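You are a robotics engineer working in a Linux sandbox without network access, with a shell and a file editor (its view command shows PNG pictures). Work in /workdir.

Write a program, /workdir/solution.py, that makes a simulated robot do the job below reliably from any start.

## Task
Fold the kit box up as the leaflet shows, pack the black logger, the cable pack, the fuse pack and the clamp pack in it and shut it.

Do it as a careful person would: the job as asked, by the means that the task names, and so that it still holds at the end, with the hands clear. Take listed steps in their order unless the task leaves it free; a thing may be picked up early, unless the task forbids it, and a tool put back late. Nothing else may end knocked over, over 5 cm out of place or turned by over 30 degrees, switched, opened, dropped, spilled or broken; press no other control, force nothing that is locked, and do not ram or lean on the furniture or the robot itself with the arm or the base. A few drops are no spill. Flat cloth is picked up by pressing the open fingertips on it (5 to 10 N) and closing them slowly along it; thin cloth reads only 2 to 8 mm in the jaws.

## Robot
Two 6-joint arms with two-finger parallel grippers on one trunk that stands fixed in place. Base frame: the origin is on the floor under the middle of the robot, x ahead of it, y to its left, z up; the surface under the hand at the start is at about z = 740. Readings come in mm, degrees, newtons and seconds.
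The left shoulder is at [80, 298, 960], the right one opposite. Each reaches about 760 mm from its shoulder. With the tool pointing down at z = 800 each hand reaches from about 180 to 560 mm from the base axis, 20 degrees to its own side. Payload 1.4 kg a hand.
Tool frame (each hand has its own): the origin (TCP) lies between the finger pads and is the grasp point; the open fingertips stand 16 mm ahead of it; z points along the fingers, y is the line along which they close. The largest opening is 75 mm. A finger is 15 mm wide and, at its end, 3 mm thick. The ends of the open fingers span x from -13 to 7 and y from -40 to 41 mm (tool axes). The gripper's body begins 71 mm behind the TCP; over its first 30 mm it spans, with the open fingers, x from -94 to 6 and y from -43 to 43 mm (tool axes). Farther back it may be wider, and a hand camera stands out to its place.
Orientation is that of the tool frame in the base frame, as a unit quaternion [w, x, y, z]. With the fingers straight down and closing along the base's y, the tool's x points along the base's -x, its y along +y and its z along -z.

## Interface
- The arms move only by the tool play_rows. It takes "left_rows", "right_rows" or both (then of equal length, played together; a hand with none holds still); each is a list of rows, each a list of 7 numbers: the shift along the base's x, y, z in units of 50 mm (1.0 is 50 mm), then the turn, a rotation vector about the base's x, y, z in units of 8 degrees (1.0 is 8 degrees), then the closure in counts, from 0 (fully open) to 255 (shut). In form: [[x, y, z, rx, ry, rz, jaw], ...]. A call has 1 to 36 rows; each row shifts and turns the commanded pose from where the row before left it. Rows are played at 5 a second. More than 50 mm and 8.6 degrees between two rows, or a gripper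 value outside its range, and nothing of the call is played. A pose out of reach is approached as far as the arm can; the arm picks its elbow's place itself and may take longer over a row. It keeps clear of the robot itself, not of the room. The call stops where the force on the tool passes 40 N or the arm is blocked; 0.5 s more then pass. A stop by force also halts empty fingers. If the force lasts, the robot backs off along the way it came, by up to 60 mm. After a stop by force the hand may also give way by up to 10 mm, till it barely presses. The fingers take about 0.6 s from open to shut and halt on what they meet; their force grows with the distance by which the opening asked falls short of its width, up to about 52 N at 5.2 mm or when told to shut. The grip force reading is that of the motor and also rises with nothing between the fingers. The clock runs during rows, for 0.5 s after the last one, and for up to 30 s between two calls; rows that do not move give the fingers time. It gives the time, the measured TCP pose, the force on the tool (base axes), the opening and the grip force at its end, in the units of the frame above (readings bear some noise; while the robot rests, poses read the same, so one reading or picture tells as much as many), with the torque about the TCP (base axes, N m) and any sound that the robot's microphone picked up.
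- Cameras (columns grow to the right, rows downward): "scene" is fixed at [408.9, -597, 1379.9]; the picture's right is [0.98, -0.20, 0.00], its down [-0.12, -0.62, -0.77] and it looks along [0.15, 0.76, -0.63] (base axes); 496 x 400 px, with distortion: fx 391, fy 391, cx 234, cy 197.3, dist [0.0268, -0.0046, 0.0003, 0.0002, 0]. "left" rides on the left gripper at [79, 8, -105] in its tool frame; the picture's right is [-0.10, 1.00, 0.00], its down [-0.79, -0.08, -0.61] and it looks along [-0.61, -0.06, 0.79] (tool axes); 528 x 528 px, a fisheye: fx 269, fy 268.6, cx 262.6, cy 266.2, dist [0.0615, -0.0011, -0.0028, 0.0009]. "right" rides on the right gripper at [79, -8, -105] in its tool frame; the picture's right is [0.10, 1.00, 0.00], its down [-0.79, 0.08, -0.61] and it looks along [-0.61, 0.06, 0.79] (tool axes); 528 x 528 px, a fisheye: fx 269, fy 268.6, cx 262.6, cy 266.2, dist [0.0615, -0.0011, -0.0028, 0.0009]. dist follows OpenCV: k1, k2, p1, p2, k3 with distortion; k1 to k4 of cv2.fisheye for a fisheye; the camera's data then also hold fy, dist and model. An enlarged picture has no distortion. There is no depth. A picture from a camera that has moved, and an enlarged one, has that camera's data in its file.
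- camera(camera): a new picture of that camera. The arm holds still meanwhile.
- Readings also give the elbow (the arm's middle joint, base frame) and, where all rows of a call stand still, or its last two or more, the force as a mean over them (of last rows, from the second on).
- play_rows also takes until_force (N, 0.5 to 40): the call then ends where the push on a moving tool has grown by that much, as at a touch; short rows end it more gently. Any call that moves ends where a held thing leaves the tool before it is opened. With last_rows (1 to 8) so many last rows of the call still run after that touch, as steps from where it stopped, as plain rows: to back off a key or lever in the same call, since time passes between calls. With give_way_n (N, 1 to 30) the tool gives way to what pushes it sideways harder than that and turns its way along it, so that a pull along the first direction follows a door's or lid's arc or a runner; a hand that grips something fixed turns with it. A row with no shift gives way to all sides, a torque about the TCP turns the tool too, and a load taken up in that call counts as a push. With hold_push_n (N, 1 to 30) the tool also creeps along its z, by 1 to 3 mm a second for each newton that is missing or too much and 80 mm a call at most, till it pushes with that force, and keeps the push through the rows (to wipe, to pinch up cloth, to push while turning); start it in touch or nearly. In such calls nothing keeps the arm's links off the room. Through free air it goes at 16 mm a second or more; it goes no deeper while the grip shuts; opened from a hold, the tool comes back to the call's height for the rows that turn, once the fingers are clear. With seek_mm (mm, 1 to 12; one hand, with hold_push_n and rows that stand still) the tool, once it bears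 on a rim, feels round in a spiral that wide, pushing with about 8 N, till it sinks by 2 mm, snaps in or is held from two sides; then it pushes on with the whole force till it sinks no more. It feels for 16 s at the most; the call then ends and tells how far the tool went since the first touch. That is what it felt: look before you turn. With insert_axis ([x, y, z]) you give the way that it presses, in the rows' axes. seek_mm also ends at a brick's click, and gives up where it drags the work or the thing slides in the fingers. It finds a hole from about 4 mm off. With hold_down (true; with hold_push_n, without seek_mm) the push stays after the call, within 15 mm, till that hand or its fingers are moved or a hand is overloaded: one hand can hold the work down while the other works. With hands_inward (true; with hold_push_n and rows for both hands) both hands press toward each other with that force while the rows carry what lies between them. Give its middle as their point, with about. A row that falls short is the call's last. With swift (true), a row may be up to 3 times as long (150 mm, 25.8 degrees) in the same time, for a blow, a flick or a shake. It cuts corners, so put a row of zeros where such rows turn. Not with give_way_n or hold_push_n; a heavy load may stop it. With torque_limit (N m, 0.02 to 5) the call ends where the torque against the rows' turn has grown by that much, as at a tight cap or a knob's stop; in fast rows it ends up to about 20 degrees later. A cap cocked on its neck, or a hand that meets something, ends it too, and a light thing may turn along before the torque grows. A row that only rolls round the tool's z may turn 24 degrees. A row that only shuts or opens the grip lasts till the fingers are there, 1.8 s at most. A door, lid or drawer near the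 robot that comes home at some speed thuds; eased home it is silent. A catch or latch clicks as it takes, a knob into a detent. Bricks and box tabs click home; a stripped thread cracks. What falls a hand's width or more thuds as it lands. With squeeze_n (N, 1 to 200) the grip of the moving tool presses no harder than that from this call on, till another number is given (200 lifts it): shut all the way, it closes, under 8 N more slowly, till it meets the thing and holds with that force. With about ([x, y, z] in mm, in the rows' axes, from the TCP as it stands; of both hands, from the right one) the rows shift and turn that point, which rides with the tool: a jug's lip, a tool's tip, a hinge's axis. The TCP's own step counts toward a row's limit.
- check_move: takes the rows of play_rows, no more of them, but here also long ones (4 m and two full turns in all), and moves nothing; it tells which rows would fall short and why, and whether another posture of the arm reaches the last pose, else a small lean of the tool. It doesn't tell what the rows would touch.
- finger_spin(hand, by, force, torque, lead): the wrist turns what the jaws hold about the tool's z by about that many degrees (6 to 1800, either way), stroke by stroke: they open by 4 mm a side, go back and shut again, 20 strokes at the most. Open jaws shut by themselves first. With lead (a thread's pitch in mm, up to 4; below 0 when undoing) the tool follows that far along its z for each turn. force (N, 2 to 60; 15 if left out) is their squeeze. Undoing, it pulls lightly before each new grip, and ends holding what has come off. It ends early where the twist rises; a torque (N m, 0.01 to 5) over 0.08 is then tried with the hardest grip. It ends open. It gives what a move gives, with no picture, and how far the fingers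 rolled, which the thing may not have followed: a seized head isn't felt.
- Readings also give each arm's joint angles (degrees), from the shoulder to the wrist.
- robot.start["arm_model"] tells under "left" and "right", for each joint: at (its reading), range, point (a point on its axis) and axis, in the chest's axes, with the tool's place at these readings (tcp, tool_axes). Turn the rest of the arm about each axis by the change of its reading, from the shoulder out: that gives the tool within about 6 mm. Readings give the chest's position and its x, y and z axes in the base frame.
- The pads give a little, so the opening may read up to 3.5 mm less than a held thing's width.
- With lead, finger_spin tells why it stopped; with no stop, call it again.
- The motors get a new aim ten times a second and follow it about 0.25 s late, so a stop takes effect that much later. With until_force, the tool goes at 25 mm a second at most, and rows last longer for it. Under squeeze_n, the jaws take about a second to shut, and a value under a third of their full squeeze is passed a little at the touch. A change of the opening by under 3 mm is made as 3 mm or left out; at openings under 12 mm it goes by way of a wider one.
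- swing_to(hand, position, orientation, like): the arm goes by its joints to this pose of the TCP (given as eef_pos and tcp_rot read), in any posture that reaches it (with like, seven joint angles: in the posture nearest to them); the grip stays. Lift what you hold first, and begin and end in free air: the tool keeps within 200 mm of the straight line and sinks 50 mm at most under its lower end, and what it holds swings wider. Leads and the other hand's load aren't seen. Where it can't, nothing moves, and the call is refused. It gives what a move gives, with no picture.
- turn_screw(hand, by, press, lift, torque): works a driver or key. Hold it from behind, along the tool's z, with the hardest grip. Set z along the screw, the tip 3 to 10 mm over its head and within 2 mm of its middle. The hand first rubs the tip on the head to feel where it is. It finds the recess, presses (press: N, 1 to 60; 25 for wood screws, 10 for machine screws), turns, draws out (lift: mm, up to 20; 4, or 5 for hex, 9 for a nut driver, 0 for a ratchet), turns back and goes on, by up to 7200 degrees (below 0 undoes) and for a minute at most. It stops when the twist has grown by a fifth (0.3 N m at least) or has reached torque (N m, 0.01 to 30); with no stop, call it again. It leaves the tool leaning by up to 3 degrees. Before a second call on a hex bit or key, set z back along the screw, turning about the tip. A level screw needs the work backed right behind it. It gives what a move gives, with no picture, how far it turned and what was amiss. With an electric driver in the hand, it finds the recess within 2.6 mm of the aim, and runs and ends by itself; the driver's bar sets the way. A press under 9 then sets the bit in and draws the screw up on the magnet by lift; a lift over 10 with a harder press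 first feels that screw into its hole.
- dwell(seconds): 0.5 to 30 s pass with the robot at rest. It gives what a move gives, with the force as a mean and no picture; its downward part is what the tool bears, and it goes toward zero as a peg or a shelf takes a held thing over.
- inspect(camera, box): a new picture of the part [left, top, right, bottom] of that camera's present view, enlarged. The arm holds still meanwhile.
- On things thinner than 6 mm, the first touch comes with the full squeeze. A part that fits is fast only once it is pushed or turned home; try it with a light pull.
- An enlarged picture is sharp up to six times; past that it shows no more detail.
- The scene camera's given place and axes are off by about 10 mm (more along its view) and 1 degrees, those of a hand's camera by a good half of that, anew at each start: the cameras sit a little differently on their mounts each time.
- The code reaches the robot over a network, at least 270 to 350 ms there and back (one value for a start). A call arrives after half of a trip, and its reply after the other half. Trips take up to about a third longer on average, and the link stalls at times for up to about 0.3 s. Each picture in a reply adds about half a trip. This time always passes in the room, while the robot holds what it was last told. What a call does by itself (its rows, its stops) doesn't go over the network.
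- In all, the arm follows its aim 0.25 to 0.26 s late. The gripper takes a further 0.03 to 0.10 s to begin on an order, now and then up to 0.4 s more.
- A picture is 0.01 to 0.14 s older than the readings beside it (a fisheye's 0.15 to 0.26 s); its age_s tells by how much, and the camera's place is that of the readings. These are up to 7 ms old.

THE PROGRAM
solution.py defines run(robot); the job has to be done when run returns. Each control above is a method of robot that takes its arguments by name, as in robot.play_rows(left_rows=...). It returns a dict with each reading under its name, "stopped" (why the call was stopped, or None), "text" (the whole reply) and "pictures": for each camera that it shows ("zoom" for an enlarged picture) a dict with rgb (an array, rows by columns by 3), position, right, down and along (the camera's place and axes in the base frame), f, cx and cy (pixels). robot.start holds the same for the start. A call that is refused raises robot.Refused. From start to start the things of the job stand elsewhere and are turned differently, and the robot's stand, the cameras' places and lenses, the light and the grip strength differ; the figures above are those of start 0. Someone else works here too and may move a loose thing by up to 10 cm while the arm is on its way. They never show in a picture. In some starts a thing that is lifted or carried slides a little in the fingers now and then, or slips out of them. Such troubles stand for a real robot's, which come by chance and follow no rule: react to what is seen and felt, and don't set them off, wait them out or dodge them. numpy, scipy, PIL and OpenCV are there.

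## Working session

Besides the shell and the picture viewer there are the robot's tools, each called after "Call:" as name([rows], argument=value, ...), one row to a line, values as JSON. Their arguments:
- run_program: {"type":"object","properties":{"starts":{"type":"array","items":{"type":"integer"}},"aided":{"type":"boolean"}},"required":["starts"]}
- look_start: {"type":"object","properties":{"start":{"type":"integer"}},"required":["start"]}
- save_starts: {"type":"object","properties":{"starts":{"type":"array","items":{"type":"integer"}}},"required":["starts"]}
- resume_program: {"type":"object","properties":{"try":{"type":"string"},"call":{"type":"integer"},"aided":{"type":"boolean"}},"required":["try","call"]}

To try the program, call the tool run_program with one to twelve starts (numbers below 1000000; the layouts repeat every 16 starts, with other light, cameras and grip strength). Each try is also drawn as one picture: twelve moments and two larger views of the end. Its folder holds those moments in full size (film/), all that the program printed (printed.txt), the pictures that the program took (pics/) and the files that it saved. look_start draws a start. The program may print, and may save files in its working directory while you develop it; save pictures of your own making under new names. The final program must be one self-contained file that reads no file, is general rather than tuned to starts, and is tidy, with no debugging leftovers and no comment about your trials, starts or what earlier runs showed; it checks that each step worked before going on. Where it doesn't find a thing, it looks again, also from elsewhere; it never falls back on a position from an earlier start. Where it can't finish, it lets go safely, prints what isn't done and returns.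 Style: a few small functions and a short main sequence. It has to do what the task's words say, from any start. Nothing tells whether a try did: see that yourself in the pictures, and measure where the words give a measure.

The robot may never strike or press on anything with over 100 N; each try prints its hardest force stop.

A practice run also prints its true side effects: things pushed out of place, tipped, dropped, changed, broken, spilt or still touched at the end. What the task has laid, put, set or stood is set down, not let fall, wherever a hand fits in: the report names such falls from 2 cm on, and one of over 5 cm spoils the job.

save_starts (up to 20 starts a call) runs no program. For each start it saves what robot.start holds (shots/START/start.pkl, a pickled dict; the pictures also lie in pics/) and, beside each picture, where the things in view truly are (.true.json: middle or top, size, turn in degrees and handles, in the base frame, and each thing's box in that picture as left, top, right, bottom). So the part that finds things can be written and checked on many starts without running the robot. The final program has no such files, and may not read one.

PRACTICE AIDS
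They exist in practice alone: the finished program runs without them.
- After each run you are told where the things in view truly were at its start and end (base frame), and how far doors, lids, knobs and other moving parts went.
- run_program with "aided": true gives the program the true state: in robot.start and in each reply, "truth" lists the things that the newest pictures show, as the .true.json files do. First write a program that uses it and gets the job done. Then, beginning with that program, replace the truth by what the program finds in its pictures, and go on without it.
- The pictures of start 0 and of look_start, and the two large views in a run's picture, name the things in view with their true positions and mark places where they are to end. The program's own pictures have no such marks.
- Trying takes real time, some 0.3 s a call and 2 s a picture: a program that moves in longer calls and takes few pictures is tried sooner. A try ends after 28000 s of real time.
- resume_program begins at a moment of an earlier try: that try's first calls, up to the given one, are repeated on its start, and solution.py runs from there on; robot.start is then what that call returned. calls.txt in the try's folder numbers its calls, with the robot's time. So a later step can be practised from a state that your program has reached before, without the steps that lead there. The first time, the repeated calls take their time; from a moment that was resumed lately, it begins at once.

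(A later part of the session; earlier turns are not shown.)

```bash
cd /workdir && cat act.py fold.py
```

```text
# ---------------------------------------------------------------- handling

def strain(arm, poses):
    """How far a run of poses takes the arm beyond what it does with ease."""
    q, worst = arm.posture(poses[0])[0], 0
    for T in poses:
        q, miss = arm.solve(T, q)
        worst = max(worst, miss + max(0, q[2] - 152) + max(0, 50 - q[2]))
    return round(worst)


def easiest(arm, options, poses):
    """The first of the options whose poses the arm takes with most ease."""
    return min(options, key=lambda option: strain(arm, poses(option)))


def placed(box, point, along, camera_side, at=(0, 0, 0)):
    """Fingertip frame given in the box's axes."""
    return box.pose @ tool(vec(*point), vec(*along), vec(*camera_side), at)


def reaching(body, hand, point, lean):
    """Fingertip frame on a point, with the hand leaning toward its shoulder."""
    out = unit((point - body.arms[hand].points[0]) * [1, 1, 0])
    return tool(point, out * sin(lean) - Z * cos(lean), -out)


def way_to(body, hand, pose, jaw=None, height=110):
    """Stops that lead up, across and down to a pose."""
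    now = body.arms[hand].place()
    return [Stop(at_height(now, height)), Stop(at_height(pose, height), jaw, free=True), Stop(pose)]


def go(body, hand, pose, jaw=None, height=110):
    """Come down to a pose from above, and once more with the miss allowed for if it was large."""
    aim, stops = pose, way_to(body, hand, raised(pose, 16), jaw, height)
    for _ in range(2):
        body.move({hand: stops + [Stop(raised(aim, h)) for h in (8, 4, 1.5, 0)]}, step=40, turn=8)
        miss = gap(body.arms[hand].pose(), pose)[:3]
        if np.linalg.norm(miss) < 3.5:
            break
        aim = frame(miss.clip(-5, 5) * 0.8) @ aim
        stops = [Stop(raised(aim, 16))] * 2


def park(body, *hands, height=110):
    body.move({h: way_to(body, h, parked(h), OPEN, height) for h in hands}, step=45, turn=8)


def lift_off(body, *hands):
    poses = {h: body.arms[h].place() for h in hands}
    body.move({h: [Stop(T), Stop(raised(T, 60))] for h, T in poses.items()})


def let_go(body, hand, jaw=40):
    here = body.arms[hand].place()
    body.move({hand: [Stop(here)] * 3 + [Stop(here, jaw)] * 2 + [Stop(backed(here, 60))]})


def withdraw(body):
    """Let go with both hands and take them clear."""
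    for hand in ("right", "left"):
        with suppress(Trouble):
            let_go(body, hand, min(OPEN, body.arms[hand].width + 30))
        with suppress(Trouble):
            park(body, hand, height=250)


@contextmanager
def recovering(body):
    """Give up a step that goes wrong, so that it can be tried again after a new look."""
    try:
        yield
    except Trouble:
        withdraw(body)


def check_grip(body, hand, least, what):
    if body.arms[hand].width < least:
        raise Trouble(f"the {what} is not in the jaws")


def look(body, box, ranges=None, y=0):
    """Update the box from two pictures taken over it, or from more if they aren't enough."""
    shots = []
    for dx, dy, enough in ((-50, 0, None), (50, 0, 0.62), (-30, 70, 0.58), (30, 100, 0.45)):
        spot = box.at(dx, max(y, dy), 140)
        spot[0] = np.clip(spot[0], 270, 460)
        view = tool(spot, box.way(sin(8), 0, -cos(8)), box.way(-1, 0, 0))
        body.move({"left": way_to(body, "left", view, OPEN)}, step=45, turn=8, rest=2)
        shots.append(body.picture("left"))
        if enough and track(body, box, shots, ranges, enough):
            return
    raise Trouble("the box could not be made out")


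def drag(body, box, goal):
    """Slide the blank to a new place under the fingertips of both hands."""
    spots = {"left": (-40, 112, CARD + 1), "right": (-40, -215, CARD + 1)}

    def pose(hand, t):
        return reaching(body, hand, apply(blend(box.pose, goal, t), spots[hand]), 15)

    body.move({h: way_to(body, h, raised(pose(h, 0), 8), 0) for h in HANDS}, step=40, turn=8)
    body.move({h: [Stop(pose(h, 0)), Stop(pose(h, 0), push=-Z * 9)] for h in HANDS}, step=4)
    ways = {h: pose(h, 1)[:3, 3] - pose(h, 0)[:3, 3] for h in HANDS}
    count = int(max(np.linalg.norm(w) for w in ways.values()) / 7) + 2
    body.move({h: [Stop(pose(h, t), push=-Z * 9 + 5 * w / (np.linalg.norm(w) + 2)) for t in np.linspace(0, 1.05, count)]
               for h, w in ways.items()}, rest=2)
    lift_off(body, *HANDS)
    box.pose = goal


def press_down(body, box, hand):
    """Keep the blank still with a hand that leans away to its own side."""
    s = side_of(hand)
    pose = placed(box, (0, 110 if hand == "left" else -250, CARD + 1), (0.1, -sin(38) * s, -cos(38)), Y * s, (6, 0, 0))
    go(body, hand, raised(pose, 8), 30)
    body.move({hand: [Stop(pose, push=-Z * force) for force in (0, 2, 5, 8, 10)]}, step=4)


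# ---------------------------------------------------------------- sides and ears

def swing(box, grip, crease, angles):
    """Frames of a grip that rides on a panel while its crease bends."""
    return [box.bent({crease: a}).frames()[crease] @ grip for a in angles]


class SideCrease:
    """A side's crease as the left hand meets it. Angles count up from the flat side."""

    DEPTH = 49.4

    def __init__(self, box, s):
        self.origin, self.out, self.home = box.at(91.4 * s, 30, CARD), box.way(s, 0, 0), box.way(0, 1, 0)

    def way(self, angle):
        return self.out * cos(angle) + Z * sin(angle)

    def jaws(self, point, steep, lean, offset):
        """Jaws across the crease, the hand standing at the angle `steep`, their middle `offset` outward of a point."""
        return tool(self.origin + point + self.way(steep - 90) * offset,
                    -self.way(steep) * cos(lean) - self.home * sin(lean), self.home, (6, 0, 0))


def lift_ear(body, box, s):
    """Lift a front ear from the table: one finger stands on the card while the other takes the ear's end along."""
    foot = vec(111 * s, 77, CARD - 1)

    def pose(lean, angle, width=66):
        return box.pose @ turn_about(foot, X * angle) @ tool(foot, vec(sin(lean), 0, -cos(lean)), -X, (5, -width / 2, 0))

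    lean = easiest(body.arms["left"], (0, 10, 20, 28), lambda a: [pose(a, t) for t in (-4, 20, 40, 58)])
    go(body, "left", raised(pose(lean, -4, OPEN), 10), OPEN)
    stops = [Stop(pose(lean, -4, w), w, -Z * 3) for w in (OPEN, OPEN, 70, 65, 65)]
    body.move({"left": stops + [Stop(pose(lean, -4), push=-Z * force) for force in (8, 13, 16)]}, step=4)
    stops = [Stop(pose(lean, a), 0, -Z * 16) for a in np.r_[-4, -4, -4, -3:4, steps(5, 58, 4)]]
    body.move({"left": stops}, rest=2, squeeze_n=11)
    check_grip(body, "left", 45, "ear")
    body.move({"left": [Stop(pose(lean, 58, 70), 70)] * 2 + [Stop(backed(pose(lean, 58, 70), 40))]})
    box.angles["front ear", s] = 28


def twist_side(body, box, s):
    """Start a side by turning it at its lifted ear."""
    side = ("side", s)
    grips = [tool(vec(117 * s, 112, 4), vec(0, -sin(a), -cos(a)), Y, (6, 0, 0)) for a in (20, 30)]
    grip = easiest(body.arms["left"], grips, lambda g: swing(box, g, side, (0, 20, 40, 54)))
    start = box.frames()[side] @ grip
    go(body, "left", backed(start, 30), 66)
    body.move({"left": [Stop(start), Stop(start, push=-Z * 3)]}, step=10)
    body.move({"left": [Stop(start, 0, -Z * 3)]}, rest=4, squeeze_n=30)
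    check_grip(body, "left", 30, "ear")
    body.move({"left": [Stop(T, push=-Z * 3) for T in swing(box, grip, side, steps(0, 54))]}, rest=2)
    back = swing(box, grip, side, steps(54, 25, 7))
    body.move({"left": [Stop(T) for T in back] + [Stop(back[-1], 66)] * 2 + [Stop(backed(back[-1], 50))]})
    box.angles[side] = 24


def lever_side(body, box, s):
    """Take a started side nearly upright, with one finger in its crease and the other at its edge."""
    crease = SideCrease(box, s)

    def pose(lean, steep, width=46):
        return crease.jaws(-crease.out * 2.4, steep, lean, width / 2)

    lean, top = easiest(body.arms["left"], [(a, t) for t in (145, 135) for a in (10, 25, 35)],
                        lambda o: [pose(o[0], t) for t in (90, 120, o[1])])
    go(body, "left", raised(pose(lean, 90, 62), 8), 62)
    stops = [Stop(pose(lean, 90, 62), push=-Z * force) for force in (0, 6, 12)]
    stops += [Stop(pose(lean, a), 0, -Z * 12) for a in np.r_[90, 90, steps(90, top)]]
    body.move({"left": stops}, rest=2, squeeze_n=15)
    body.move({"left": [Stop(pose(lean, top, 64), 64)] * 2 + [Stop(backed(pose(lean, top - 20, 64), 50))]})
    box.angles["side", s] = 42


def overbend_side(body, box, s, top):
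    """Draw a side upright between the jaws, then bend it well past upright."""
    crease, start = SideCrease(box, s), min(box.angles["side", s], 65)
    deep = min(crease.DEPTH * sin(start) - 6, 0.55 * crease.DEPTH)

    def stop(lean, angle, clear=0):
        steep = max(angle, 90)
        width = deep * sin(steep - angle) / cos(steep - angle) + CARD + 2 * clear
        edge = crease.way(angle) * crease.DEPTH + (crease.way(angle - 90) - Z) * CARD / 2
        pose = crease.jaws(edge - crease.way(steep) * deep, steep, lean, clear - width / 2)
        return Stop(pose, width if angle < 88 else 0, -Z * np.interp(angle, (start, 90, top), (0, 2, 8)))

    lean = easiest(body.arms["left"], (10, 20, 30), lambda a: [stop(a, t).pose for t in (start, 90, 115, 135)])
    ready = stop(lean, start, 12)
    go(body, "left", ready.pose, ready.jaw)
    body.move({"left": [stop(lean, a) for a in np.r_[start, steps(start, 90, 8)]]}, rest=2, squeeze_n=200)
    check_grip(body, "left", 1, "side")
    body.move({"left": [stop(lean, a) for a in steps(90, top)]}, rest=3)
    back = [stop(lean, a) for a in steps(top, 90, 7)]
    body.move({"left": back + [Stop(back[-1].pose, 36)] * 2 + [Stop(backed(back[-1].pose, 50))]})
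    box.angles.update({("side", s): 84, ("front ear", s): 0, ("back ear", s): -8})


def ear_grip(body, box, hand, ear):
    """The easiest way to take an ear from above: its strain, the grip and the ear's angle to begin at."""
    s, out = ear[1], PANELS[ear][1]
    upright, spot = box.bent({("side", s): 88}), X * s * 128 + out * 121 + Z * CARD / 2
    options = [(tool(spot, -X * s, out * c), max(a, box.angles[ear])) for a in (5, 20, 35) for c in (-1, 1)]
    return min(((strain(body.arms[hand], swing(upright, grip, ear, (first, 90, 125, 162))), grip, first)
                for grip, first in options), key=lambda option: option[0])


def turn_ear(body, box, hand, ear):
    """Take an ear by its faces and roll it in, well past square."""
    _, grip, first = ear_grip(body, box, hand, ear)
    upright = box.bent({("side", ear[1]): 88})
    poses = swing(upright, grip, ear, steps(first, 166, 7))
    start = poses[0].copy()
    start[:2, 3] = box.at(*grip[:3, 3], ear)[:2]
    go(body, hand, start, 44)
    stops = [Stop(blend(start, poses[0], t), 44 * (1 - t)) for t in (0.3, 0.6, 1, 1, 1)]
    body.move({hand: stops + [Stop(T) for T in poses]}, turn=8, rest=3, squeeze_n=200)
    check_grip(body, hand, 1, "ear")
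    back = swing(upright, grip, ear, steps(166, 90, 7))
    body.move({hand: [Stop(T) for T in back] + [Stop(back[-1], 30)] * 2 + [Stop(raised(back[-1], 50))]}, turn=8, rest=0)
    box.angles[ear] = 86


# ---------------------------------------------------------------- the front wall

def hold_side(body, box):
    """Keep the box still and its near side upright with the right hand."""
    def pose(angle):
        spot = box.bent({("side", NEAR): angle}).at(-118, -25, CARD / 2, ("side", NEAR)) * [1, 1, 0] + Z * (TABLE + 11)
        return tool(spot, box.way(0, sin(30), -cos(30)), box.way(0, -1, 0))

    go(body, "right", pose(box.angles["side", NEAR]), 40)
    body.move({"right": [Stop(pose(a), w) for a, w in ((82, 26), (88, 12), (91, 0))]}, rest=4, squeeze_n=200)
    check_grip(body, "right", 1, "side")
    box.angles["side", NEAR] = 90
    return pose(91)


def front_stop(box, y, z, tilt, width, finger, push=(0, 0)):
    """Jaws across the front wall with the tip of the inner (-1) or outer (1) finger at (y, z)."""
    return Stop(placed(box, (0, y, z), (0, -sin(tilt), -cos(tilt)), -X, (0, finger * width / 2, 0)), width, box.way(0, *push))


def raise_front(body, box, held):
    """Tip the box by its held side, slip a finger under its front edge and push the front wall up."""
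    def stop(angle, radius, force=4):
        return front_stop(box, 86.5 + radius * cos(angle), 5 + radius * sin(angle), 35, 70, 1,
                          (-force, force * cos(angle) / 4))

    def tip(angle, force=0):
        return Stop(turn_about(box.at(0, -341, 0), box.way(angle, 0, 0)) @ held, push=-Z * force)

    body.move({"right": [tip(a) for a in (0, 1, 2, 3, 3.6)]})
    go(body, "left", stop(0, 125).pose, 70)
    body.move({"left": [stop(0, r, 0) for r in (110, 100, 93, 88)]})
    body.move({"right": [tip(2), tip(1, 3.6), tip(0, 9), tip(0, 18)],
               "left": [stop(a, 88, f) for a, f in ((0, 1), (2, 2), (4, 3), (6, 4))]})
    body.move({"left": [stop(a, 88) for a in steps(8, 86, 6)]})
    body.move({"left": [stop(a, 90, 0) for a in (80, 65, 50)] + [Stop(raised(stop(35, 115).pose, 70))]})
    box.angles.update(front=42, top=2, inner=5)


def roll_front(body, box):
    """Roll the inner wall over the ears and down into the box."""
    def stop(y, z, width=0, push=(0, 0)):
        return front_stop(box, y + 2, z, 0, width, -1, push)

    go(body, "left", stop(168, 62).pose, 0, 130)
    body.move({"left": [stop(y, z, 0, (-4, 0)) for y, z in ((128, 70), (105, 84), (85, 90), (70, 87))]}, step=8, rest=0)
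    over = [stop(84 - 36 * sin(a), 55 + 36 * cos(a), min(54, 2 * (a - 30)), (-7 * cos(a), -6 * sin(a)))
            for a in steps(35, 90, 7)]
    down = [stop(48 + (50 - z) / 4, z, 52 - (50 - z) / 2.5, (0, -5)) for z in steps(50, 16, 4)]
    body.move({"left": over + down}, rest=2)
    body.move({"left": [stop(y, 17, w, (0, -1)) for y, w in np.linspace((57, 36), (74, 14), 7)]}, squeeze_n=25)
    box.angles.update({"front": 90, "top": 80, "inner": 98, ("side", FAR): 90})


def squeeze_front(body, box):
    """Squeeze the double wall so that its tabs start in their slots."""
    def stop(lean, force):
        return Stop(placed(box, (0, 83, 19), (0, sin(lean), -cos(lean)), -X), 0, -Z * force)

    body.move({"left": [stop(0, 1)] * 6 + [stop(0, 8), stop(4, 8), stop(8, 8)]}, rest=2, squeeze_n=25)
    check_grip(body, "left", 6, "double wall")
    body.move({"left": [stop(3, 1)]})
    let_go(body, "left")


def press_front(body, box):
    """Press the tabs home from above."""
    pose = placed(box, (0, 82, 53), -Z, Y)
    go(body, "left", raised(pose, 10), 70)
    body.move({"left": [Stop(pose, push=-Z * force) for force in (0, 8, 16, 22, 26)]}, step=4, rest=3)
    lift_off(body, "left")


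# ---------------------------------------------------------------- the lid

def holding(box, force=0, tilt=0):
    """The left hand on the double front wall, with the box's back end tipped up by `tilt`."""
    return Stop(placed(tipped(box, tilt), (0, 83, 20), -Z, -X), push=-Z * force)


def tipped(box, angle):
    return Box(turn_about(box.at(0, 88, 0), box.way(-angle, 0, 0)) @ box.pose, box.angles)


def take_hold(body, box):
    go(body, "left", holding(box).pose, 44)
    body.move({"left": [Stop(holding(box).pose, 0)]}, rest=6, squeeze_n=30)
    check_grip(body, "left", 6, "double wall")


def carry(body, box, goal):
    """Slide the held box to a new place."""
    body.move({"left": [holding(box), holding(Box(goal)), holding(Box(goal), 10)]}, step=12, turn=4, rest=2)
    box.pose = goal


def release(body, box):
    here = holding(box)
    body.move({"left": [here] * 3 + [Stop(here.pose, 44)] * 2 + [Stop(raised(here.pose, 70))]})


def by_flap(box, back, lid, flap=0, lean=15):
    grip = tool(vec(0, -320, CARD / 2), vec(sin(lean), cos(lean), 0), -X)
    return Stop(box.bent({"back": back, "lid": lid, "flap": flap}).frames()["flap"] @ grip)


def raise_lid(body, box):
    """Tip the box so that the lid stands clear of the table, take its flap and swing it up."""
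    body.move({"left": [holding(box, tilt=a) for a in steps(0, 22, 3)]})
    start = by_flap(tipped(box, 22), -3, box.angles["lid"]).pose
    body.move({"right": way_to(body, "right", backed(start, 50), 70) + [Stop(start)]}, step=40, turn=8)
    body.move({"right": [Stop(start, 0)]}, rest=4, squeeze_n=200)
    check_grip(body, "right", 1, "flap")
    goal = on_table(385, min(90, box.pose[1, 3]))
    way = [(Box(blend(box.pose, goal, t)), 22 - 22 * t, 35 * t) for t in np.linspace(0, 1, 11)]
    box.pose = goal
    body.move({"left": [holding(moved, tilt=tilt) for moved, tilt, _ in way] + [holding(box, 12)],
               "right": [by_flap(tipped(moved, tilt), 0, lid) for moved, tilt, lid in way]})
    body.move({"right": [by_flap(box, 0, a) for a in np.r_[steps(35, 108, 7), steps(108, 55, 10)]]})
    let_go(body, "right", 60)
    box.angles["lid"] = 45


def raise_back(body, box, top):
    """Tip the box, lay the fingers under its back wall and push that upright by its top corner."""
    def stop(tilt, angle, force=0):
        wall = tipped(box, tilt).bent({"back": angle})
        steep = np.interp(tilt + angle, (16, 100), (27, 92))
        along = box.way(sin(15), cos(15) * cos(steep), -cos(15) * sin(steep))
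        pose = tool(wall.at(0, -136, -10, "back"), along, box.way(-1, 0, 0), (0, 0, -24))
        return Stop(pose, 0, wall.way(0, 0, force, "back"))

    start, angles = stop(16, -10).pose, np.linspace(0, top, 15)
    body.move({"right": way_to(body, "right", backed(start, 270), 0, 230)}, step=45, turn=8)
    body.move({"left": [holding(box, tilt=a) for a in steps(0, 16, 3)]})
    body.move({"right": [Stop(backed(start, d)) for d in (60, 30, 10, 0)]})
    for part in np.split(angles, 3):
        tilts = np.interp(part, (10, 55), (16, 0))
        stops = [stop(t, a, min(6, 2 + a / 3)) for t, a in zip(tilts, part)]
        against = [Stop(holding(box, tilt=t).pose, push=-s.push * [0.5, 0.5, 0] - Z * 4) for t, s in zip(tilts, stops)]
        body.move({"right": stops, "left": against}, rest=2)
    body.move({"right": [stop(0, a) for a in steps(top - 15, 30, 15)] + [Stop(backed(stop(0, 30).pose, 130))],
               "left": [holding(box, 12)]})
    park(body, "right")
    box.angles.update(back=0.45 * top, lid=45)


def turn_wing(body, box, s):
    """Take a wing by its faces from the flap's end and roll it in, well past square."""
    wing, grip = ("wing", s), tool(vec(119 * s, -268, CARD / 2), Y, -X * s)

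    def pose(angle, lid=78 - box.angles["back"]):
        return box.bent({"lid": lid, wing: angle}).frames()[wing] @ grip

    first = max(0, box.angles[wing])
    start, end = pose(first, box.angles["lid"]), pose(88)
    body.move({"right": way_to(body, "right", backed(start, 80), OPEN, 270) + [Stop(backed(start, d)) for d in (30, 8, 3, 0)]},
              step=40, turn=8)
    body.move({"right": [Stop(start, 0)]}, rest=4, squeeze_n=200)
    check_grip(body, "right", 1, "wing")
    body.move({"right": [Stop(pose(a)) for a in steps(first + 10, 166, 7)]}, turn=8, rest=3)
    stops = [Stop(pose(a)) for a in steps(166, 100, 7)] + [Stop(end)] + [Stop(end, 24)] * 2
    body.move({"right": stops + [Stop(backed(end, 85)), Stop(raised(backed(end, 85), 20))]}, turn=8, rest=0)
    box.angles.update({"lid": 40, wing: 87})


def turn_flap(body, box):
    """Take the flap by its faces and bend it well past square while lowering the lid."""
    first = [box.angles[c] for c in ("back", "lid", "flap")]
    start = by_flap(box, *first).pose
    body.move({"right": way_to(body, "right", backed(start, 60), OPEN, 290) + [Stop(start)]}, step=40, turn=8)
    body.move({"right": [Stop(start, 0)]}, rest=4, squeeze_n=200)
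    check_grip(body, "right", 1, "flap")
    body.move({"right": [by_flap(box, *a) for a in np.linspace(first, (0, 10, 149), 20)]}, rest=2)
    stops = [by_flap(box, *a) for a in np.linspace((0, 10, 149), (10, 35, 80), 8)]
    body.move({"right": stops + [Stop(stops[-1].pose, OPEN)] * 2 + [Stop(raised(backed(stops[-1].pose, 40), 60))]})
    box.angles.update(back=15, lid=35, flap=82)


def flank(box, back, steep, forward=0, down=0):
    """The shut right fingers with their side on the back wall's top corner."""
    lean = np.interp(steep, (139, 151), (21, 31))
    along = box.way(sin(lean), cos(lean) * cos(steep), -cos(lean) * sin(steep))
    corner = box.bent({"back": back}).at(0, -136.5, 0, "back")
    return Stop(tool(corner, along, box.way(-1, 0, 0), (0, 10, -26)), 0, box.way(0, forward, -down))


def at_front(box, y, z, force=0):
    """The shut left fingers, pointing at the box from the front."""
    lean = np.interp(z, (36, 60), (58, 70))
    return Stop(placed(box, (15, y, z), (0.15, -sin(lean), -cos(lean)), -X), 0, box.way(0, -force, 0))


def lower_lid(body, box):
    """Push the back wall upright against the left hand, then roll over its corner to bring the lid down."""
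    back = box.angles["back"]
    go(body, "left", at_front(box, 96, 36).pose, 0)
    start = at_height(flank(box, back - 8, 36).pose, 7)
    body.move({"right": way_to(body, "right", backed(start, 140), 0, 200) + [Stop(backed(start, d)) for d in (30, 10, 0)]},
              step=40, turn=8)
    path = [flank(box, b, np.interp(b, (back - 8, 90), (36, 80)), np.interp(b, (back, back + 25), (0, 5)))
            for b in steps(back, 92, 6)]
    path += [flank(box, 92, s, 5, np.interp(s, (90, 130), (0, 7))) for s in steps(85, 129)]
    body.move({"right": path, "left": [at_front(box, 90, 36, 3)]}, rest=2)


def tuck_flap(body, box):
    """Guide the flap in behind the front wall with the left hand while the lid comes down."""
    body.move({"left": [at_front(box, y, z) for y, z in ((104, 45), (106, 80), (90, 82), (78, 80), (68, 78))]}, step=8, rest=2)
    body.move({"right": [flank(box, 92, s, 3, 7) for s in np.linspace(129, 137, 6)],
               "left": [at_front(box, y, z) for y, z in np.linspace((68, 78), (72, 58), 6)]}, rest=2)
    body.move({"left": [at_front(box, 110, 70), at_front(box, 190, 90)], "right": [flank(box, 92, 138, 0, 8)]})


def roll_lid_home(body, box):
    for steep in (143, 147, 151):
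        body.move({"right": [flank(box, 92, steep, 0, 14)]}, rest=2)
    stops = [flank(box, 92, steep, 0, down) for steep, down in ((150, 8), (147, 3), (144, 1), (140, 0), (135, 0), (128, 0))]
    body.move({"right": stops + [Stop(raised(stops[-1].pose, 60))]})
    park(body, "right", height=200)
    box.angles.update(back=88, lid=93, flap=86)
```

```bash
cd /workdir && cat table.py pack.py
```

```text
# ---------------------------------------------------------------- the table and the packs

CELL = 3
XS, YS = np.arange(90, 760, CELL), np.arange(-520, 640, CELL)
SIZES = {"fuse pack": vec(50, 35, 17), "clamp pack": vec(60, 40, 18),
         "cable pack": vec(75, 45, 18), "black logger": vec(70, 40, 18)}
CORNERS = np.array([(x, y, z) for z in (0, 1) for x, y in ((-0.5, -0.5), (0.5, -0.5), (0.5, 0.5), (-0.5, 0.5))])


def block(length, width):
    return np.ones((int(length / CELL) | 1, int(width / CELL) | 1), "u1")


def cover(*shapes):
    """The cells of the table's map that lie under these sets of points."""
    mask = np.zeros((len(XS), len(YS)), "u1")
    for points in shapes:
        cells = (np.reshape(points, (-1, 3))[:, 1::-1] - [YS[0], XS[0]]) / CELL
        cv2.fillConvexPoly(mask, cv2.convexHull(np.round(cells).astype("i4")), 1)
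    return mask


def closed(image, size):
    return cv2.morphologyEx(image, cv2.MORPH_CLOSE, np.ones((size | 1,) * 2, "u1"))


def tint(name, rgb, cell):
    """How surely each cell of a top view has this pack's colour, from 0 to 1."""
    shade = rgb.max(-1) / (closed(rgb.max(-1), 36 // cell) + 0.01)
    shares = rgb / (rgb.sum(-1, keepdims=True) + 0.1)
    red, green, blue = np.moveaxis(shares, -1, 0)
    margin = {"fuse pack": np.minimum(green - blue - 0.165, red - green + 0.05),
              "clamp pack": np.minimum(green - red - 0.08, green - blue - 0.02),
              "cable pack": np.minimum(blue - red - 0.12, blue - green - 0.04),
              "black logger": np.minimum(0.15 - shade / 4, 0.1 - np.ptp(shares, axis=-1))}[name]
    return closed(np.clip(0.5 + margin / 0.08, 0, 1), 8 // cell)


class Table:
    """A map of the table: its near edge, what else lies on it, and where the packs were last seen."""

    def __init__(self, body, shots):
        views = [top_view(body, shot, XS, YS) for shot in shots]
        stack = np.ma.array([rgb for rgb, _ in views], mask=[np.dstack([~seen] * 3) for _, seen in views])
        rgb = np.ma.median(stack, 0).filled(0).astype("f4")
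        light = np.ma.array(rgb.mean(2), mask=(card_votes(rgb) > 0) | (abs(YS - 60) > 350))
        profile = np.ma.median(light, 1).filled(1)
        self.edge = XS[3 + np.argmax((profile[6:] - profile[:-6]) * (XS[3:-3] < 420))]
        coloured = (rgb[..., 2] > 1.25 * rgb[..., 0]) | (rgb.max(2) < 0.3)
        large = cv2.morphologyEx(cv2.dilate(coloured.astype("u1"), block(9, 9)), cv2.MORPH_OPEN, block(105, 105))
        self.free = (cv2.dilate(large, block(15, 15)) == 0) & (XS > self.edge + 3)[:, None]
        self.packs = {name: self.spots(body, name, shots)[0] for name in SIZES}

    def spots(self, body, name, shots):
        """Rough places where a pack may lie: the patches of its colour and size, the likeliest first."""
        views = [top_view(body, shot, XS, YS, 9) for shot in shots]
        colour = sum(tint(name, rgb, CELL) * seen for rgb, seen in views) / (sum(seen for _, seen in views) + 0.01)
        colour = (colour * self.free).astype("f4")
        score = cv2.GaussianBlur(colour, (0, 0), 18 / CELL) - 1.5 * cv2.GaussianBlur(colour, (0, 0), 50 / CELL)
        peaks = np.argwhere((score == cv2.dilate(score, block(120, 120))) & (score >= 0.6 * score.max()))
        return [frame((XS[i], YS[j], TABLE)) for i, j in sorted(peaks, key=lambda peak: -score[tuple(peak)])[:3]]


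def corners(name, pose):
    return apply(pose, CORNERS * SIZES[name])


def fit_pack(body, name, shot, near, reach=45):
    """Frame of the pack that lies near this one, and how well the picture bears it out (1 at best)."""
    span, top = np.arange(-reach - 60, reach + 61), near[2, 3] + SIZES[name][2]
    rgb, seen = top_view(body, shot, near[0, 3] + span, near[1, 3] + span, top - TABLE)
    votes, eye = ((2 * tint(name, rgb, 1) - 1) * seen).astype("f4"), body.eye(shot)[:3, 3]

    def template(pose):
        def drawn(points):
            points = eye + (points - eye) * (top - eye[2]) / (points[:, 2:] - eye[2]) - pose[:3, 3]
            outline = cv2.convexHull(np.round((points[:, 1::-1] + 60) * 8).astype("i4"))
            return cv2.fillConvexPoly(np.zeros((121, 121), "f4"), outline, 1, shift=3)

        shape, label = drawn(corners(name, pose)), drawn(apply(pose, CORNERS[4:] * (SIZES[name] - [7, 7, 0])))
        return 2 * shape - cv2.dilate(shape, np.ones((11, 11), "u1")) - label * (name == "black logger")

    def match(pose):
        shape = template(pose)
        score = cv2.matchTemplate(votes, shape, cv2.TM_CCORR)
        i, j = np.unravel_index(score.argmax(), score.shape)
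        return score[i, j], score[i, j] / abs(shape).sum(), frame(near[:3, 3] + (i - reach, j - reach, 0), pose[:3, :3])

    pose = near
    for turns in (range(-90, 90, 6), range(-6, 7)):
        _, quality, pose = max((match(pose @ frame(R=rot(Z * a))) for a in turns), key=lambda m: m[0])
    return pose, quality


# ---------------------------------------------------------------- moving packs

SLOTS = {"fuse pack": (46, -36), "clamp pack": (42, 28), "cable pack": (-37, -36), "black logger": (-40, 28)}


def hand_for(pose):
    return "left" if pose[1, 3] > 0 else "right"


def safe_height(box, start, end):
    """How high a hand with a pack has to go between two frames to clear the box."""
    rims = box.rims().reshape(-1, 3)
    way = np.linspace(start[:2, 3], end[:2, 3], 20)
    near = np.linalg.norm(rims[:, None, :2] - way, axis=2).min(1) < 62
    return rims[near, 2].max(initial=TABLE + 20) - TABLE + 30


def fly(body, box, hand, pose, jaw=None):
    """Take an empty hand to a pose high above the table."""
    height = max(110, safe_height(box, body.arms[hand].place(), pose) + 10)
    body.move({hand: way_to(body, hand, pose, jaw, height)}, step=45, turn=8, rest=2)


def sight(body, box, name, near, hand):
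    """Look at a place from close by. Gives the frame of the pack if it lies there."""
    radius = np.linalg.norm((near[:3, 3] - body.arms[hand].points[0])[:2])
    view = backed(reaching(body, hand, near[:3, 3], np.interp(radius, (380, 620), (5, 34))), 115)
    fly(body, box, hand, at_height(view, safe_height(box, view, view)), OPEN)
    pose, quality = fit_pack(body, name, body.picture(hand), near)
    return pose if quality > 0.5 else None


def overview(body, box, x, y, lean):
    shots = []
    for hand in HANDS:
        fly(body, box, hand, reaching(body, hand, vec(x, y * side_of(hand), TABLE + 240), lean), OPEN)
        shots.append(body.picture(hand))
    return shots


def find_pack(body, box, table, name, hand=None):
    """Look for a pack where it last was, then from other places over the whole table."""
    spots, shots = [table.packs[name]], []
    for view in ((300, 270, 10), (380, 190, 20), (330, 330, 25), None):
        for spot in spots:
            eye = hand or hand_for(spot)
            pose = sight(body, box, name, spot, eye)
            if pose is not None:
                table.packs[name] = pose
                return eye
            fly(body, box, eye, parked(eye))
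        if view:
            shots += overview(body, box, *view)
            spots, hand = table.spots(body, name, shots), None
    raise Trouble(f"the {name} was not found")


def obstacles(box, table, name):
    """Points on the standing parts of the box and on the other packs."""
    rims = box.rims().reshape(-1, 3)
    tops = [corners(other, pose)[4:] for other, pose in table.packs.items() if other != name]
    return np.vstack([rims[rims[:, 2] > TABLE + 10]] + [np.linspace(top, np.roll(top, 1, 0), 6).reshape(-1, 3) for top in tops])


def touched(pose, jaw, points):
    """How many of the points lie within the hand."""
    x, y, depth = (apply(inverse(pose), points) * [1, 1, -1]).T
    across = abs(y) < np.minimum(jaw / 2 + 4 + 0.25 * depth, 50)
    return int(((depth > -3) & across & (x > np.maximum(-8 - depth, -98)) & (x < np.where(depth > 112, 104, 9))).sum())


class Grasp:
    """One way to take a pack: across its width or length, with the hand leaning back by `tilt`."""

    def __init__(self, name, turn, tilt, spare):
        self.name, self.width = name, SIZES[name][1 if turn % 180 == 0 else 0]
        self.jaw = min(OPEN, self.width + spare)
        self.grip = frame(R=rot(Z * turn)) @ tool(vec(10 * sin(tilt) - 4, 0, 5), vec(sin(tilt), 0, -cos(tilt)), -X)

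    def cost(self, arm, start, goal, points):
        ends = start @ self.grip, goal @ self.grip
        hits = touched(ends[0], self.jaw, points) + touched(ends[1], self.width + 12, points)
        return 3 * hits + strain(arm, [blend(*ends, t) for t in (0, 0.33, 0.66, 1)])


def best_grasp(body, box, table, name, hand, goals, turns, tilts):
    """The grasp and the goal that suit the arm and keep the hand clear, and what they still cost."""
    points, best = obstacles(box, table, name), (np.inf,)
    for goal, spare, tilt, turn in product(goals, (26, 12), tilts, turns):
        grasp = Grasp(name, turn, tilt, spare)
        for end in (goal, goal @ frame(R=rot(Z * 180))):
            if (end @ grasp.grip)[0, 0] < 0.5:
                best = min(best, (grasp.cost(body.arms[hand], table.packs[name], end, points), grasp, end), key=lambda b: b[0])
        if best[0] == 0:
            break
    return best


def pick_up(body, box, hand, grasp, pose):
    grip = pose @ grasp.grip
    fly(body, box, hand, raised(grip, 70), OPEN)
    seen, quality = fit_pack(body, grasp.name, body.picture(hand), pose)
    miss = gap(pose, seen)
    if quality < 0.45 or np.linalg.norm(miss[:2]) > 20:
        raise Trouble(f"the {grasp.name} has moved")
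    grip = frame(miss[:3]) @ grip
    body.move({hand: [Stop(raised(grip, 45), grasp.jaw)] + [Stop(raised(grip, h)) for h in (25, 14, 7, 3, 0)]})
    body.move({hand: [Stop(grip, 0)]}, rest=6, squeeze_n=25)
    if abs(body.arms[hand].width - grasp.width + 1) > 5:
        raise Trouble(f"the {grasp.name} is not in the jaws")


def set_down(body, hand, grasp, goal):
    grip = goal @ grasp.grip
    body.move({hand: [Stop(raised(grip, h)) for h in (50, 35, 22, 12, 6, 2, 0)] + [Stop(grip, push=-Z * 3)]}, step=20, rest=2)
    body.move({hand: [Stop(grip), Stop(grip, grasp.width + 12), Stop(grip), Stop(raised(grip, 25)), Stop(raised(grip, 75))]})


def carry_pack(body, box, hand, grasp, goal):
    """Take the held pack over its goal, no higher than is needed."""
    here, there = body.arms[hand].place(), goal @ grasp.grip
    height = safe_height(box, here, there)
    body.move({hand: [Stop(at_height(here, height)), Stop(at_height(there, height))]}, step=22, turn=5)
    check_grip(body, hand, grasp.width - 8, grasp.name)


def move_pack(body, box, table, hand, grasp, goal):
    """Take a pack to its goal. If that goes wrong with the pack still held, it is put back."""
    start = table.packs[grasp.name]
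    pick_up(body, box, hand, grasp, start)
    try:
        carry_pack(body, box, hand, grasp, goal)
        set_down(body, hand, grasp, goal)
    except Trouble:
        if abs(body.arms[hand].width - grasp.width) < 6:
            carry_pack(body, box, hand, grasp, start)
            set_down(body, hand, grasp, start)
        raise
    table.packs[grasp.name] = goal


def free_places(body, table, name, hand, busy):
    """Places in easy reach, near a pack, where it would lie clear of the busy part of the table."""
    others = [cover(corners(other, pose)) for other, pose in table.packs.items() if other != name]
    taken = busy | ~table.free | cv2.dilate(np.max(others, 0), block(50, 50))
    x, y = np.meshgrid(XS, YS, indexing="ij")
    radius = np.hypot(x - body.arms[hand].points[0, 0], y - body.arms[hand].points[0, 1])
    cost = np.hypot(x - table.packs[name][0, 3], y - table.packs[name][1, 3]) + 2 * np.maximum(0, abs(y) - 340)
    places = []
    for yaw, size in ((0, SIZES[name][:2] + (16, 30)), (90, SIZES[name][1::-1] + (30, 16))):
        usable = (cv2.dilate(taken, block(*size)) == 0) & (radius > 240) & (radius < 450)
        if usable.any():
            i, j = np.unravel_index(np.where(usable, cost, np.inf).argmin(), cost.shape)
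            places.append(on_table(XS[i], YS[j], yaw))
    return places


def set_aside(body, box, table, name, hand, busy):
    """Move a pack to a free place. Where it lies too far out, it is taken with the hand leaning."""
    places = free_places(body, table, name, hand, busy)
    turns = (0, 180, 90, 270) if SIZES[name][0] < 63 else (0, 180)
    best = best_grasp(body, box, table, name, hand, places, turns, (12, 0, 24, 36))
    if best[0] > 40:
        raise Trouble(f"the {name} cannot be moved")
    move_pack(body, box, table, hand, *best[1:])


def clear_way(body, box, table, goal):
    """Move the packs aside that lie where the blank is to slide, or where the hands work on it."""
    parts = [Box(blend(box.pose, goal, t)).rims() for t in np.linspace(0, 1, 12)]
    busy = cover(*[panel for rims in parts for panel in np.split(rims, CUTS)],
                 apply(goal, [(-25, 0, 0), (-25, 220, 0), (45, 220, 0), (45, 0, 0)]))
    busy = cv2.dilate(busy, block(20, 20))
    for name in SIZES:
        for _ in range(4):
            if not (busy & cv2.dilate(cover(corners(name, table.packs[name])), block(60, 60))).any():
                break
            hand = find_pack(body, box, table, name)
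            if not (busy & cover(corners(name, table.packs[name]))).any():
                break
            with recovering(body):
                set_aside(body, box, table, name, hand, busy)
        park(body, *HANDS)


def slot_of(box, name):
    return box.pose @ frame((*SLOTS[name], CARD))


def lies_in_slot(box, table, name):
    x, y, _ = apply(inverse(slot_of(box, name)), corners(name, table.packs[name])).T
    return abs(x).max() < SIZES[name][0] / 2 + 9 and abs(y).max() < SIZES[name][1] / 2 + 9


def stow(body, box, table, name):
    """Put a pack in its slot, by way of a nearer place if need be, and see that it lies there."""
    hand = None
    for _ in range(7):
        hand = find_pack(body, box, table, name, hand)
        if lies_in_slot(box, table, name):
            return fly(body, box, hand, parked(hand))
        with recovering(body):
            cost, *plan = best_grasp(body, box, table, name, hand, [slot_of(box, name)], (0, 180), (12, 0, 24))
            if cost < 15 or abs(apply(inverse(box.pose), table.packs[name][:3, 3])[:2]).max() < 90:
                move_pack(body, box, table, hand, *plan)
            else:
                set_aside(body, box, table, name, hand, cv2.dilate(cover(box.rims()), block(110, 110)))
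            continue
        hand = None
        look(body, box)
        park(body, "left")
    raise Trouble(f"the {name} could not be put in the box")
```

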